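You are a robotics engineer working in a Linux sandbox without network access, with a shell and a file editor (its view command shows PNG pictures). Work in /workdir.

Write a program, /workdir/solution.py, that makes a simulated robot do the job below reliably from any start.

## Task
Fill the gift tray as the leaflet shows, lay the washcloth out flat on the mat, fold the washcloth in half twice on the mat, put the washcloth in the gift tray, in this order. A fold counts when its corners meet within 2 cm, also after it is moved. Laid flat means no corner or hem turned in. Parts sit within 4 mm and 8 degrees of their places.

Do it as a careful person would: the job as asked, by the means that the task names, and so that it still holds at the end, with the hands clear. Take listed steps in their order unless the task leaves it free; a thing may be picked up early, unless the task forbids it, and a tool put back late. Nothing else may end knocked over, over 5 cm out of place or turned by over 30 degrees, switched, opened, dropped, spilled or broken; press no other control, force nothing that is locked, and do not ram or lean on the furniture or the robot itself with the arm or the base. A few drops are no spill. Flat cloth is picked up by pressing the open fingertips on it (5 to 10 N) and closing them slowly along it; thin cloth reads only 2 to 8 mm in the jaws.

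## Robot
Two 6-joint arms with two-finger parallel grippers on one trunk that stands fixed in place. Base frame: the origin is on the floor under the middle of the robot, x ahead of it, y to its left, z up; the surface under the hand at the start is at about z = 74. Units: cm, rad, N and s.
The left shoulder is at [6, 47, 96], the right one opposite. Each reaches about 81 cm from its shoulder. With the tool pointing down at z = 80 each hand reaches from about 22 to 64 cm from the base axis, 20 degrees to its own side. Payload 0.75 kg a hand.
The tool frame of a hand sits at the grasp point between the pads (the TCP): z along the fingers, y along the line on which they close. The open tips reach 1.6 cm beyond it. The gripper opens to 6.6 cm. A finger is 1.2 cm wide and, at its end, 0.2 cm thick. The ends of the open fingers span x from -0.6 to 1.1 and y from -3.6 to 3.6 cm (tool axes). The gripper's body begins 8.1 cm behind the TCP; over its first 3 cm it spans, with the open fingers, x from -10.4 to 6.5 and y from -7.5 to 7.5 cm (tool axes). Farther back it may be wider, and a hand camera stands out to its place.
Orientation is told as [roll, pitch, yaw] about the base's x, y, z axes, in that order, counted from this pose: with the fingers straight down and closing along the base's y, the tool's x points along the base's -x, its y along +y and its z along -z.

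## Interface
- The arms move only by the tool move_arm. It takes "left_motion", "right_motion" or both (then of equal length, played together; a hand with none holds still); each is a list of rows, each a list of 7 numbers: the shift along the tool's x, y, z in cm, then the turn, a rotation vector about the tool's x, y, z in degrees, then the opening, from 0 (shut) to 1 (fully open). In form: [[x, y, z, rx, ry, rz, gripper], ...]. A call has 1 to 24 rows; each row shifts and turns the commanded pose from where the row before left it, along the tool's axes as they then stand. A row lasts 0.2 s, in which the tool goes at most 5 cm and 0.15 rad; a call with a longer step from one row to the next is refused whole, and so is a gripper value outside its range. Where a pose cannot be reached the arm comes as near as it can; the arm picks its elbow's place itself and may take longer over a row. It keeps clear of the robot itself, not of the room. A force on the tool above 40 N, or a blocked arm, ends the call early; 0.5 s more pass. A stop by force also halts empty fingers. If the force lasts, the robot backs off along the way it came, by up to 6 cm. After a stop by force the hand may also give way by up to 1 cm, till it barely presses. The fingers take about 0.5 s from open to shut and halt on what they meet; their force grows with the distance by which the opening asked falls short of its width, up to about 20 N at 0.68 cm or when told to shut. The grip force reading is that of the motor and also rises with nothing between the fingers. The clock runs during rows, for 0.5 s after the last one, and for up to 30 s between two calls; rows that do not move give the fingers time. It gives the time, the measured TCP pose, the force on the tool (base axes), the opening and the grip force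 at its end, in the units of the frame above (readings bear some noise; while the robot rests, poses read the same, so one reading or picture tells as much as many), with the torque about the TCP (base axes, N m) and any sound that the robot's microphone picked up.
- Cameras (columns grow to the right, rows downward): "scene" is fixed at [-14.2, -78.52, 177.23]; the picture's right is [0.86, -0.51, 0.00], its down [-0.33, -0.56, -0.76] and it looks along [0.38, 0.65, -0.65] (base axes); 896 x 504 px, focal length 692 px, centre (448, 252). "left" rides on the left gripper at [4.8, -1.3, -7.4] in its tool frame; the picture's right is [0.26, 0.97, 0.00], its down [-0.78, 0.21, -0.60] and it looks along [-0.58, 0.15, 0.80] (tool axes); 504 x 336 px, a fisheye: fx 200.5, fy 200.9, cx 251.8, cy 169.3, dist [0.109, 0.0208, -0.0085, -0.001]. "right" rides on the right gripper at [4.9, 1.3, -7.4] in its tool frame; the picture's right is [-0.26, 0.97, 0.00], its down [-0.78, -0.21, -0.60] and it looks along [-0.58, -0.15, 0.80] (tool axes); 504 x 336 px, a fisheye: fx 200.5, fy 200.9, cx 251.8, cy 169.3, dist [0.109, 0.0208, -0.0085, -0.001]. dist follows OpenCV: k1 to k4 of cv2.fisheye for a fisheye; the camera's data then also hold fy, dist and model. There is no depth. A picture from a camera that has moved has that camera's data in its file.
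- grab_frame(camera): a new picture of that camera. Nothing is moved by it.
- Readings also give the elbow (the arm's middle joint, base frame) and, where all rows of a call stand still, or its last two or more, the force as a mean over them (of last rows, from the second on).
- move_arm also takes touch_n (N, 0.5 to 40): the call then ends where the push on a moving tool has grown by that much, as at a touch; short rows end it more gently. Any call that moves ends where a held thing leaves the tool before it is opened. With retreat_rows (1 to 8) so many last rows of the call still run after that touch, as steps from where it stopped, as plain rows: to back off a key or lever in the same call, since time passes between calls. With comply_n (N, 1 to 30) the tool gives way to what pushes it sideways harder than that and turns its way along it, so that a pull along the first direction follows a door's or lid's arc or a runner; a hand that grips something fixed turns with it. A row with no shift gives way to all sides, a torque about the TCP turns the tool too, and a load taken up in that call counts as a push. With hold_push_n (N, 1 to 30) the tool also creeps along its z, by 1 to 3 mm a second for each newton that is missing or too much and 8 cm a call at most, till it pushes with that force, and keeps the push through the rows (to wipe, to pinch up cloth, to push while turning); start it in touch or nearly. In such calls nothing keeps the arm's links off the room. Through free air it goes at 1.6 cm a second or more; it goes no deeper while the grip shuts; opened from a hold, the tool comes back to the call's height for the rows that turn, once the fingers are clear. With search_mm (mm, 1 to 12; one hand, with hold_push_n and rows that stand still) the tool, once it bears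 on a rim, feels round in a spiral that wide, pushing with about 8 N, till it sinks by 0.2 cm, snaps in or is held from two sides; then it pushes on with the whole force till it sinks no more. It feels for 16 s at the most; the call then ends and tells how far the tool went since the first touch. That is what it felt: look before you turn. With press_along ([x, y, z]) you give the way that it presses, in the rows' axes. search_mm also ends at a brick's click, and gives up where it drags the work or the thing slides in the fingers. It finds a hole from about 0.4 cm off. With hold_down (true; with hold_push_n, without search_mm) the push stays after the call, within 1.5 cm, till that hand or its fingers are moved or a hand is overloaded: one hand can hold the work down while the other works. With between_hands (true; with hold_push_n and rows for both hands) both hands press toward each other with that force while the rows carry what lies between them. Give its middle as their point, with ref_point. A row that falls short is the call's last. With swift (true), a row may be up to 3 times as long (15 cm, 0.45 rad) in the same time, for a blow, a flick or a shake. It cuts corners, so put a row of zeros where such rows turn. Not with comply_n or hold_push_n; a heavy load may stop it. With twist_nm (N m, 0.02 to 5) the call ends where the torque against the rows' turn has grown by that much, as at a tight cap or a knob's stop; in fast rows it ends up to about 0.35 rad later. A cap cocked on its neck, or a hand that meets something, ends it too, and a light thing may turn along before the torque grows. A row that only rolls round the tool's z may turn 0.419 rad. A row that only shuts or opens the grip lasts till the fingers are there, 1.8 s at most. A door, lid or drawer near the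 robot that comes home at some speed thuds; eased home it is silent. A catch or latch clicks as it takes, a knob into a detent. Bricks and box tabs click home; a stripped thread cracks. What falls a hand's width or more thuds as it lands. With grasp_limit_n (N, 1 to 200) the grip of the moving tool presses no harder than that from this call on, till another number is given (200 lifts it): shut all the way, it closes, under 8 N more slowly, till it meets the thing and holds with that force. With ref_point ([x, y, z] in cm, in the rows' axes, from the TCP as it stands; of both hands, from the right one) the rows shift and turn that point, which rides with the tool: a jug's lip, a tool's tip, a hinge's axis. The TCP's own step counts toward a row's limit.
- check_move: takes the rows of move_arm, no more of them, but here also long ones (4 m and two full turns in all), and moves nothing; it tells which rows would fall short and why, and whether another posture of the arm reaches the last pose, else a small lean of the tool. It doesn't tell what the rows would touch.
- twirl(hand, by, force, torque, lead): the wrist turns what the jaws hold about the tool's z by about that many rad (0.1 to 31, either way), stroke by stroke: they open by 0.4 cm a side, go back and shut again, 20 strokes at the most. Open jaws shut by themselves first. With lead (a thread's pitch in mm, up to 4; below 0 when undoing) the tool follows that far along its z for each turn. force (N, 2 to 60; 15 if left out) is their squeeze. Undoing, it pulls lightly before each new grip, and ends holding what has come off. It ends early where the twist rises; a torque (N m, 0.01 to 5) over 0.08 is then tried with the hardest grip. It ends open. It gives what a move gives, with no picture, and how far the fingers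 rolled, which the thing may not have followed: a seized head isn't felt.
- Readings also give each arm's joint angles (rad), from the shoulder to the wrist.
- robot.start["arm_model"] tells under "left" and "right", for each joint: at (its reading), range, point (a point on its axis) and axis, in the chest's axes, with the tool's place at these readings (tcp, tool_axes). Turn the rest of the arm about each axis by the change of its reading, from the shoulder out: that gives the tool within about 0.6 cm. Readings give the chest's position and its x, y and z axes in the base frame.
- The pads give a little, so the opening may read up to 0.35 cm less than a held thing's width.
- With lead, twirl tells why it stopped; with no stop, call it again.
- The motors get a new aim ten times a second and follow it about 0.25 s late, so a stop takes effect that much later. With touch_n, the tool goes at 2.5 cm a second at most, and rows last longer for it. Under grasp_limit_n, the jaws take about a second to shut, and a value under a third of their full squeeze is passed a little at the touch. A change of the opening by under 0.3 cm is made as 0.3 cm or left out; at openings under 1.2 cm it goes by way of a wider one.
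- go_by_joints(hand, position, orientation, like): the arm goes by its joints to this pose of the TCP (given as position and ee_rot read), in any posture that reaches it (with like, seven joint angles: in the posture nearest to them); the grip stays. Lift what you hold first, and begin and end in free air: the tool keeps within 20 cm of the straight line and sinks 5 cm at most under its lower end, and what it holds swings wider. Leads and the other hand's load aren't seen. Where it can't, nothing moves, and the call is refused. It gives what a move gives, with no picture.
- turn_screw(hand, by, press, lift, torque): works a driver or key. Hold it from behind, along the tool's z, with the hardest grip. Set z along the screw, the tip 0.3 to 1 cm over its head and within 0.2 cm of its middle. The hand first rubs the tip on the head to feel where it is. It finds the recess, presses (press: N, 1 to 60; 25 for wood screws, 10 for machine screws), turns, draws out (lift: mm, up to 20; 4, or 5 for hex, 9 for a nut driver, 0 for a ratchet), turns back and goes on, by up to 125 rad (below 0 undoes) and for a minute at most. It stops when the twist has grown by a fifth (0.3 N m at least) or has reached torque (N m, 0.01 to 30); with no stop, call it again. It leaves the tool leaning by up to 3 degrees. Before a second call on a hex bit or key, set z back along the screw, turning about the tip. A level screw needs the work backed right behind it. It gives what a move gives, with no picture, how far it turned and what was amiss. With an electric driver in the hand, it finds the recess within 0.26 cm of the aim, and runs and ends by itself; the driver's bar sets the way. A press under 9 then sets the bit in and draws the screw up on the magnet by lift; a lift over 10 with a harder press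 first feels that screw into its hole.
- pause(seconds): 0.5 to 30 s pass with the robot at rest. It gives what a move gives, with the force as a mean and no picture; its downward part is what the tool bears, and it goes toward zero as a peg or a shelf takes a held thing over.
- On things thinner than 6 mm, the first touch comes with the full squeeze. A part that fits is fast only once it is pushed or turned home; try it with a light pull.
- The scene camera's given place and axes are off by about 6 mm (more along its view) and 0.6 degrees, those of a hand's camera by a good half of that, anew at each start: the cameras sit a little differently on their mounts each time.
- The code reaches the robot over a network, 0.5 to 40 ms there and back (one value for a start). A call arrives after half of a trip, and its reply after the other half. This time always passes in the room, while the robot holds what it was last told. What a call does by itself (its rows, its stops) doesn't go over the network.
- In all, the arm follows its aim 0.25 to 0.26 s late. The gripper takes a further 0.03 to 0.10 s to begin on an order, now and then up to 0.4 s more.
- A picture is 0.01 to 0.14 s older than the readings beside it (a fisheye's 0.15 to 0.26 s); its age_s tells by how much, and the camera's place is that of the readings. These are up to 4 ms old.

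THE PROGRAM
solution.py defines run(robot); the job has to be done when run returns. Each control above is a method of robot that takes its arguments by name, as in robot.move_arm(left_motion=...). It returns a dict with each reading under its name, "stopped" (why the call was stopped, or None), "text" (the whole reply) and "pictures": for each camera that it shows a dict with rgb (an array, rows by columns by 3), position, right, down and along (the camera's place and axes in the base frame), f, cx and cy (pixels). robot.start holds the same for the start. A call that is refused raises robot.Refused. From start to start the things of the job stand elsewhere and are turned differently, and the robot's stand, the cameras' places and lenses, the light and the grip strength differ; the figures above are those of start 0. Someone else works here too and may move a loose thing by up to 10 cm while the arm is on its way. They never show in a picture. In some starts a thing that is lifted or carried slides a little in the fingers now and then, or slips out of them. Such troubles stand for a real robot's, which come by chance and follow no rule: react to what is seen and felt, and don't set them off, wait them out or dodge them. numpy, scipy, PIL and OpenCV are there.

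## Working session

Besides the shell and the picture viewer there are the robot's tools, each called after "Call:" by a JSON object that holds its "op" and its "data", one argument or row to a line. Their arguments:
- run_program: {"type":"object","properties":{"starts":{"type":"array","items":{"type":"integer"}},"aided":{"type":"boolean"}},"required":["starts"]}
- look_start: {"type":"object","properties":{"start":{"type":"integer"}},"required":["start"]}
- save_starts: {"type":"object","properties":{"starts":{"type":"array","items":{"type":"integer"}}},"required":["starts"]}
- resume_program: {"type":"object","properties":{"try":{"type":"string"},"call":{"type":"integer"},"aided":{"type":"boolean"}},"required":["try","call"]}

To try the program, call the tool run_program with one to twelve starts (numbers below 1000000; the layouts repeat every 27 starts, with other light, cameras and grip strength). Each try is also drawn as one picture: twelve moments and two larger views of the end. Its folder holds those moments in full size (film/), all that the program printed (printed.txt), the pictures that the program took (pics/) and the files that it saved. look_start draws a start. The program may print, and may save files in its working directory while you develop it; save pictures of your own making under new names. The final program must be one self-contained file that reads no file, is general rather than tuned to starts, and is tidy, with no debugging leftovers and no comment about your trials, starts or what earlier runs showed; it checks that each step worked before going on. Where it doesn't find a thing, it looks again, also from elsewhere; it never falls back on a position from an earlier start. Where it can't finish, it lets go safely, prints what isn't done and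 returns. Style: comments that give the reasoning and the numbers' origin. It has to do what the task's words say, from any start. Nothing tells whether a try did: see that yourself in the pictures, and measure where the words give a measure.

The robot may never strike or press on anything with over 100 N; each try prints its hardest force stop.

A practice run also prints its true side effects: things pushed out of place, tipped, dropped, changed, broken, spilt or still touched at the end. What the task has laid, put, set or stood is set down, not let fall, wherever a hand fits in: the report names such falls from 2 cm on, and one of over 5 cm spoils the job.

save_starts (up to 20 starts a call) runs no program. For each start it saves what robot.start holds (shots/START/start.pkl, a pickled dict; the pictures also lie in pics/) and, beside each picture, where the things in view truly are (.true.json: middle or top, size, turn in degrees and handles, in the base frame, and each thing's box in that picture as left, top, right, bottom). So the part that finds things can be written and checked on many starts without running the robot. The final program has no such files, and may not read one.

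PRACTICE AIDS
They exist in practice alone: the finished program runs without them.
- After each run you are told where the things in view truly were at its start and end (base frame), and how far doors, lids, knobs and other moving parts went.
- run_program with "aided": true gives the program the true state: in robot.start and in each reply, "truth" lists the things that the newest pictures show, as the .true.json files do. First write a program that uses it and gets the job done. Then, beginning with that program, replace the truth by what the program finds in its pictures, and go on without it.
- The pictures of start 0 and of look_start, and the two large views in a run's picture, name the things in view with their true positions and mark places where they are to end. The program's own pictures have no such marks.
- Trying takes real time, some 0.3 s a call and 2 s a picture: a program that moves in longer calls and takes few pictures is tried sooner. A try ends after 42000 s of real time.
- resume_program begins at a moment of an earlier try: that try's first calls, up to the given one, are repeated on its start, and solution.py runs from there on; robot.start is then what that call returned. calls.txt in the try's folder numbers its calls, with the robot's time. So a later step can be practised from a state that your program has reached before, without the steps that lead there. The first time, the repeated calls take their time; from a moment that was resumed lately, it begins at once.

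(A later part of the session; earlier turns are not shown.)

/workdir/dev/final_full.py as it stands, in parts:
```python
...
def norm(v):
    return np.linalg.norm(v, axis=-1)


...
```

Call:
{"op": "run_program", "data": {
  "starts": [544,556,576,582,584]
}}

```text
start 544: the program ran to its end; ended at 880 s after 637 calls; force stops 0; side effects: none; picture: runs/036_start544/film.png
truly, at the start (base frame, cm): gift tray middle [55.7, -30.6, 75.2], turned -150.0 degrees; wooden insert middle [32.7, 44.0, 75.5], turned -84.0 degrees; lavender candle middle [48.0, -26.4, 77.0], turned -150.0 degrees; bath salts bottle middle [59.8, -28.8, 78.1], turned -150.0 degrees; lip balm middle [52.0, -33.3, 77.7], turned -150.0 degrees; honey soap middle [55.4, -22.1, 76.9], turned -142.0 degrees; gift card middle [44.1, 38.4, 78.3], turned -57.0 degrees; washcloth middle [56.5, 37.8, 76.0], its own corners [[54.3, 39.6, 74.3], [48.2, 29.5, 76.9], [63.8, 32.6, 74.3], [67.7, 41.5, 74.3]], 30% lying open; mat top [49.4, 9.0, 74.2], turned -90.0 degrees; gift tray top [54.0, -27.8, 74.5], turned -150.0 degrees; card rest middle [44.1, 38.4, 75.3], turned -57.0 degrees
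truly, at the end (base frame, cm): gift tray middle [41.8, -32.2, 75.2], turned -159.0 degrees; wooden insert middle [45.6, -41.8, 76.0], turned -159.0 degrees; lavender candle middle [52.4, -39.2, 78.4], turned -159.0 degrees; bath salts bottle middle [41.3, -43.4, 79.5], turned -152.0 degrees; lip balm middle [37.9, -44.8, 79.1], turned -156.0 degrees; honey soap middle [46.2, -40.4, 78.3], turned -157.0 degrees; gift card middle [47.3, -42.9, 79.4], turned -159.0 degrees; washcloth middle [40.3, -29.3, 75.7], its own corners [[31.9, -25.4, 74.8], [31.4, -26.7, 76.8], [30.4, -27.3, 75.4], [31.1, -26.2, 75.2]], 27% lying open; mat top [49.4, 9.0, 74.2], turned -90.0 degrees; gift tray top [40.6, -29.1, 74.5], turned -159.0 degrees
At 83 s: trying again, because the insert slipped out of the left hand.
At 129 s: trying again, because the insert slipped out of the right hand.
At 163 s: trying again, because the insert slipped out of the right hand.
At 226 s: trying again, because the insert would not go into the tray.
At 295 s: trying again, because the card rest slipped out of the left hand.
At 577 s: trying again, because the left hand missed the cloth.
Done. By the pictures, the washcloth's corners are 42% likely to meet within 2 cm.

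start 556: the program ran to its end; ended at 527 s after 296 calls; force stops 0; side effects: none; picture: runs/036_start556/film.png
truly, at the start (base frame, cm): gift tray middle [46.8, -44.6, 75.2], turned -110.0 degrees; wooden insert middle [28.6, 26.8, 75.5], turned -85.0 degrees; lavender candle middle [38.2, -46.3, 77.0], turned -110.0 degrees; bath salts bottle middle [48.8, -40.6, 78.1], turned -110.0 degrees; lip balm middle [45.8, -49.0, 77.7], turned -110.0 degrees; honey soap middle [41.2, -38.3, 76.9], turned -102.0 degrees; gift card middle [37.0, 36.5, 78.3], turned -110.0 degrees; washcloth middle [57.2, 31.7, 76.1], its own corners [[54.8, 33.9, 74.3], [49.7, 22.5, 75.0], [66.8, 26.0, 74.3], [66.0, 38.0, 74.3]], 33% lying open; mat top [44.4, -6.0, 74.2], turned -90.0 degrees; gift tray top [43.7, -43.5, 74.5], turned -110.0 degrees; card rest middle [37.0, 36.5, 75.3], turned -110.0 degrees
truly, at the end (base frame, cm): gift tray middle [47.6, -45.3, 75.2], turned -111.0 degrees; wooden insert middle [57.2, -48.8, 76.0], turned -110.0 degrees; lavender candle middle [39.0, -46.8, 77.0], turned -111.0 degrees; bath salts bottle middle [49.6, -41.2, 78.1], turned -110.0 degrees; lip balm middle [46.5, -49.6, 77.7], turned -111.0 degrees; honey soap middle [41.9, -38.9, 76.9], turned -102.0 degrees; gift card middle [28.3, 10.0, 76.0], turned -115.0 degrees; washcloth middle [57.2, 31.7, 76.1], its own corners [[54.8, 33.9, 74.3], [49.7, 22.5, 75.0], [66.8, 26.0, 74.3], [66.0, 38.0, 74.3]], 33% lying open; mat top [44.4, -6.0, 74.2], turned -90.0 degrees; gift tray top [44.5, -44.1, 74.5], turned -111.0 degrees; card rest middle [31.7, 9.4, 75.5], turned -109.0 degrees
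At 130 s: trying again, because the card rest slipped out of the left hand.
At 179 s: trying again, because the card is no longer where it was.
At 207 s: trying again, because the right hand missed the card.
At 233 s: trying again, because the right hand missed the card.
At 261 s: trying again, because the right hand missed the card.
At 290 s: trying again, because the right hand missed the card.
At 320 s: trying again, because the right hand missed the card.
At 347 s: trying again, because the right hand missed the card.
At 375 s: trying again, because the right hand missed the card.
At 404 s: trying again, because the right hand missed the card.
At 432 s: trying again, because the right hand missed the card.
At 459 s: trying again, because the right hand missed the card.
At 465 s: trying again, because the card cannot be brought within reach.
At 503 s: trying again, because the right hand missed the card.
Stopped, because the card could not be handled. Not done: filling the gift tray; laying the washcloth flat, folding it twice and putting it in the tray; checking that the gifts are still in their places.

start 576: the program ran to its end; ended at 949 s after 674 calls; force stops 0; side effects: none; picture: runs/036_start576/film.png
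truly, at the start (base frame, cm): gift tray middle [44.5, -37.8, 75.3], turned 150.0 degrees; wooden insert middle [27.3, 10.1, 75.7], turned 105.0 degrees; lavender candle middle [44.3, -29.1, 77.2], turned 150.0 degrees; bath salts bottle middle [48.2, -40.5, 78.2], turned 150.0 degrees; lip balm middle [40.4, -36.1, 77.9], turned 150.0 degrees; honey soap middle [51.7, -33.3, 77.1], turned 158.0 degrees; gift card middle [38.1, 29.2, 78.3], turned -110.0 degrees; washcloth middle [55.4, 18.0, 76.1], its own corners [[53.1, 20.1, 74.3], [47.9, 8.7, 74.7], [64.6, 12.8, 74.3], [64.3, 24.3, 74.3]], 33% lying open; mat top [39.4, -11.0, 74.2], turned -90.0 degrees; gift tray top [46.2, -35.0, 74.7], turned 150.0 degrees; card rest middle [38.1, 29.2, 75.3], turned -110.0 degrees
truly, at the end (base frame, cm): gift tray middle [39.1, -55.2, 75.2], turned 148.0 degrees; wooden insert middle [33.8, -63.8, 76.0], turned 148.0 degrees; lavender candle middle [40.0, -67.6, 78.4], turned 150.0 degrees; bath salts bottle middle [29.9, -61.4, 79.5], turned 148.0 degrees; lip balm middle [26.8, -59.4, 79.1], turned 146.0 degrees; honey soap middle [35.1, -63.5, 78.3], turned 149.0 degrees; gift card middle [33.9, -65.9, 79.4], turned 148.0 degrees; washcloth middle [41.4, -51.9, 75.7], its own corners [[50.4, -48.4, 74.8], [50.5, -48.3, 75.4], [51.2, -48.6, 75.9], [49.5, -47.8, 77.2]], 27% lying open; mat top [39.4, -11.0, 74.2], turned -90.0 degrees; gift tray top [40.9, -52.4, 74.5], turned 148.0 degrees; card rest middle [38.1, 29.0, 75.3], turned -111.0 degrees
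At 133 s: trying again, because the insert would not go into the tray.
At 169 s: trying again, because the insert slipped out of the right hand.
At 256 s: trying again, because the insert would not go into the tray.
At 608 s: trying again, because the cloth's tip is no longer where it was.
Done. By the pictures, the washcloth's corners are 86% likely to meet within 2 cm.

start 582: the program ran to its end; ended at 953 s after 672 calls; force stops 0; side effects: none; picture: runs/036_start582/film.png
truly, at the start (base frame, cm): gift tray middle [43.8, -26.4, 75.3], turned -67.0 degrees; wooden insert middle [24.6, 35.1, 75.5], turned -90.0 degrees; lavender candle middle [38.6, -33.5, 77.1], turned -67.0 degrees; bath salts bottle middle [42.5, -22.1, 78.3], turned -67.0 degrees; lip balm middle [46.0, -30.4, 77.8], turned -67.0 degrees; honey soap middle [35.3, -25.6, 77.0], turned -59.0 degrees; gift card middle [36.5, 37.4, 78.3], turned -85.0 degrees; washcloth middle [54.7, 29.5, 76.5], its own corners [[53.8, 30.9, 74.2], [45.3, 21.9, 74.9], [62.8, 29.2, 75.4], [64.8, 32.8, 74.3]], 27% lying open; mat top [39.4, -1.0, 74.2], turned -90.0 degrees; gift tray top [40.7, -27.7, 74.6], turned -67.0 degrees; card rest middle [36.5, 37.4, 75.3], turned -85.0 degrees
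truly, at the end (base frame, cm): gift tray middle [42.1, -39.0, 75.2], turned -65.0 degrees; wooden insert middle [51.5, -34.6, 76.0], turned -65.0 degrees; lavender candle middle [48.4, -28.2, 78.4], turned -65.0 degrees; bath salts bottle middle [53.5, -38.8, 79.5], turned -60.0 degrees; lip balm middle [55.0, -42.1, 79.1], turned -64.0 degrees; honey soap middle [50.1, -34.1, 78.3], turned -67.0 degrees; gift card middle [52.6, -33.0, 79.4], turned -65.0 degrees; washcloth middle [39.3, -40.3, 76.0], its own corners [[42.3, -32.1, 75.2], [41.8, -31.3, 75.1], [42.5, -30.7, 75.7], [41.9, -32.4, 77.7]], 25% lying open; mat top [39.4, -1.0, 74.2], turned -90.0 degrees; gift tray top [39.2, -40.4, 74.5], turned -65.0 degrees; card rest middle [36.4, 37.3, 75.3], turned -85.0 degrees
At 191 s: trying again, because the insert would not go into the tray.
At 254 s: trying again, because the insert would not go into the tray.
At 316 s: trying again, because the right hand cannot reach [42. -1. 77.].
At 338 s: trying again, because the right hand cannot reach [42. -1. 79.].
Done. By the pictures, the washcloth's corners are 44% likely to meet within 2 cm.

start 584: the program ran to its end; ended at 716 s after 494 calls; force stops 0; side effects: none; picture: runs/036_start584/film.png
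truly, at the start (base frame, cm): gift tray middle [45.4, -29.7, 75.3], turned -50.0 degrees; wooden insert middle [24.7, 34.8, 75.5], turned -98.0 degrees; lavender candle middle [42.5, -37.9, 77.1], turned -50.0 degrees; bath salts bottle middle [42.9, -25.9, 78.3], turned -50.0 degrees; lip balm middle [48.7, -32.8, 77.8], turned -50.0 degrees; honey soap middle [37.1, -31.4, 77.0], turned -42.0 degrees; gift card middle [34.3, 34.8, 78.3], turned -81.0 degrees; washcloth middle [53.7, 27.7, 76.2], its own corners [[52.2, 29.7, 74.3], [46.4, 18.6, 74.6], [57.3, 17.9, 78.8], [63.0, 34.5, 74.3]], 33% lying open; mat top [39.4, -1.0, 74.2], turned -90.0 degrees; gift tray top [42.9, -31.8, 74.6], turned -50.0 degrees; card rest middle [34.3, 34.8, 75.3], turned -81.0 degrees
truly, at the end (base frame, cm): gift tray middle [43.2, -42.8, 75.2], turned -45.0 degrees; wooden insert middle [50.3, -35.6, 76.0], turned -45.0 degrees; lavender candle middle [45.2, -30.5, 78.4], turned -45.0 degrees; bath salts bottle middle [53.6, -38.8, 79.5], turned -45.0 degrees; lip balm middle [56.2, -41.4, 79.1], turned -44.0 degrees; honey soap middle [48.8, -35.5, 78.3], turned -46.0 degrees; gift card middle [50.7, -33.7, 79.4], turned -45.0 degrees; washcloth middle [40.6, -44.4, 75.9], its own corners [[40.4, -53.1, 77.5], [38.6, -52.9, 74.8], [39.0, -53.5, 75.7], [39.2, -54.0, 76.4]], 25% lying open; mat top [39.4, -1.0, 74.2], turned -90.0 degrees; gift tray top [40.8, -45.1, 74.5], turned -45.0 degrees; card rest middle [34.2, 34.8, 75.3], turned -81.0 degrees
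At 96 s: trying again, because the insert is no longer where it was.
Done. By the pictures, the washcloth's corners are 92% likely to meet within 2 cm.
```

```bash
cd /workdir; python3 - <<'E'
import numpy as np, itertools
C={544:[[31.9,-25.4,74.8],[31.4,-26.7,76.8],[30.4,-27.3,75.4],[31.1,-26.2,75.2]],
576:[[50.4,-48.4,74.8],[50.5,-48.3,75.4],[51.2,-48.6,75.9],[49.5,-47.8,77.2]],
582:[[42.3,-32.1,75.2],[41.8,-31.3,75.1],[42.5,-30.7,75.7],[41.9,-32.4,77.7]],
584:[[40.4,-53.1,77.5],[38.6,-52.9,74.8],[39.0,-53.5,75.7],[39.2,-54.0,76.4]]}
for k,c in C.items():
    c=np.array(c); P=list(itertools.combinations(c,2))
    print(k, 'horizontal %.2f'%max(np.linalg.norm((a-b)[:2]) for a,b in P), '3-D %.2f'%max(np.linalg.norm(a-b) for a,b in P))
G={544:([45.6,-41.8],-159,[[52.4,-39.2],[41.3,-43.4],[37.9,-44.8],[46.2,-40.4],[47.3,-42.9]]),
576:([33.8,-63.8],148,[[40.0,-67.6],[29.9,-61.4],[26.8,-59.4],[35.1,-63.5],[33.9,-65.9]]),
582:([51.5,-34.6],-65,[[48.4,-28.2],[53.5,-38.8],[55.0,-42.1],[50.1,-34.1],[52.6,-33.0]]),
584:([50.3,-35.6],-45,[[45.2,-30.5],[53.6,-38.8],[56.2,-41.4],[48.8,-35.5],[50.7,-33.7]])}
for k,(m,a,g) in G.items():
    a=np.radians(a);R=np.array([[np.cos(a),np.sin(a)],[-np.sin(a),np.cos(a)]])
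    print(k,[np.round(R@(np.array(p)-m),1).tolist() for p in g])
E
diff solution.py dev/final_full.py | wc -l
```

```text
544 horizontal 2.42 3-D 2.49
576 horizontal 1.88 3-D 2.63
582 horizontal 1.80 3-D 2.82
584 horizontal 1.81 3-D 3.25
544 [[-7.3, 0.0], [4.6, -0.0], [8.3, 0.0], [-1.1, -1.1], [-1.2, 1.6]]
576 [[-7.3, -0.1], [4.6, 0.0], [8.3, -0.0], [-0.9, -0.9], [-1.2, 1.7]]
582 [[-7.1, -0.1], [4.7, 0.0], [8.3, 0.0], [-1.0, -1.1], [-1.0, 1.7]]
584 [[-7.2, 0.0], [4.6, 0.1], [8.3, 0.1], [-1.1, -1.0], [-1.1, 1.6]]
10
```

View /workdir/runs/036_start556/film.png

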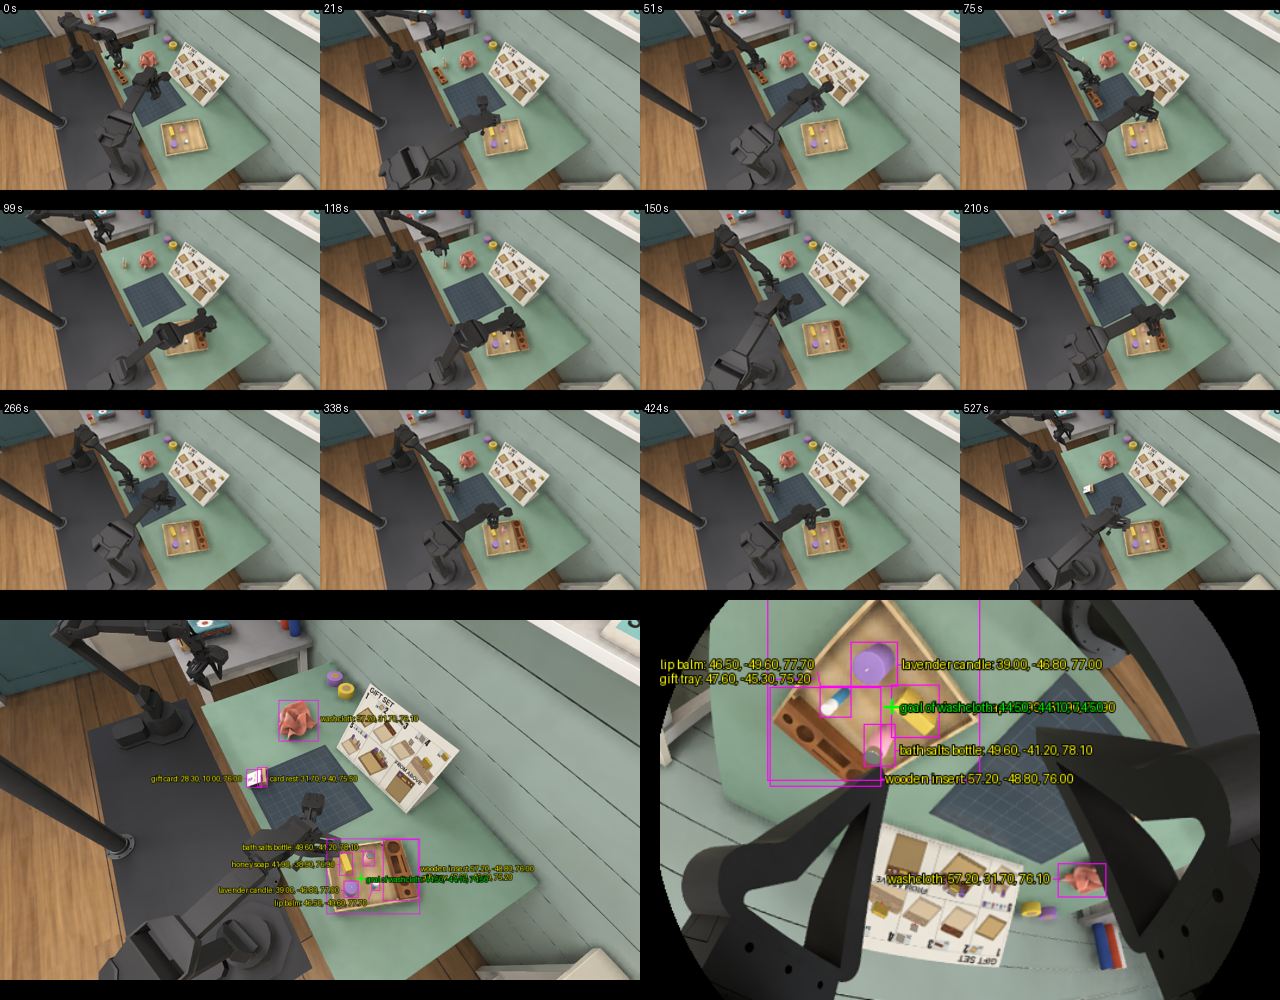

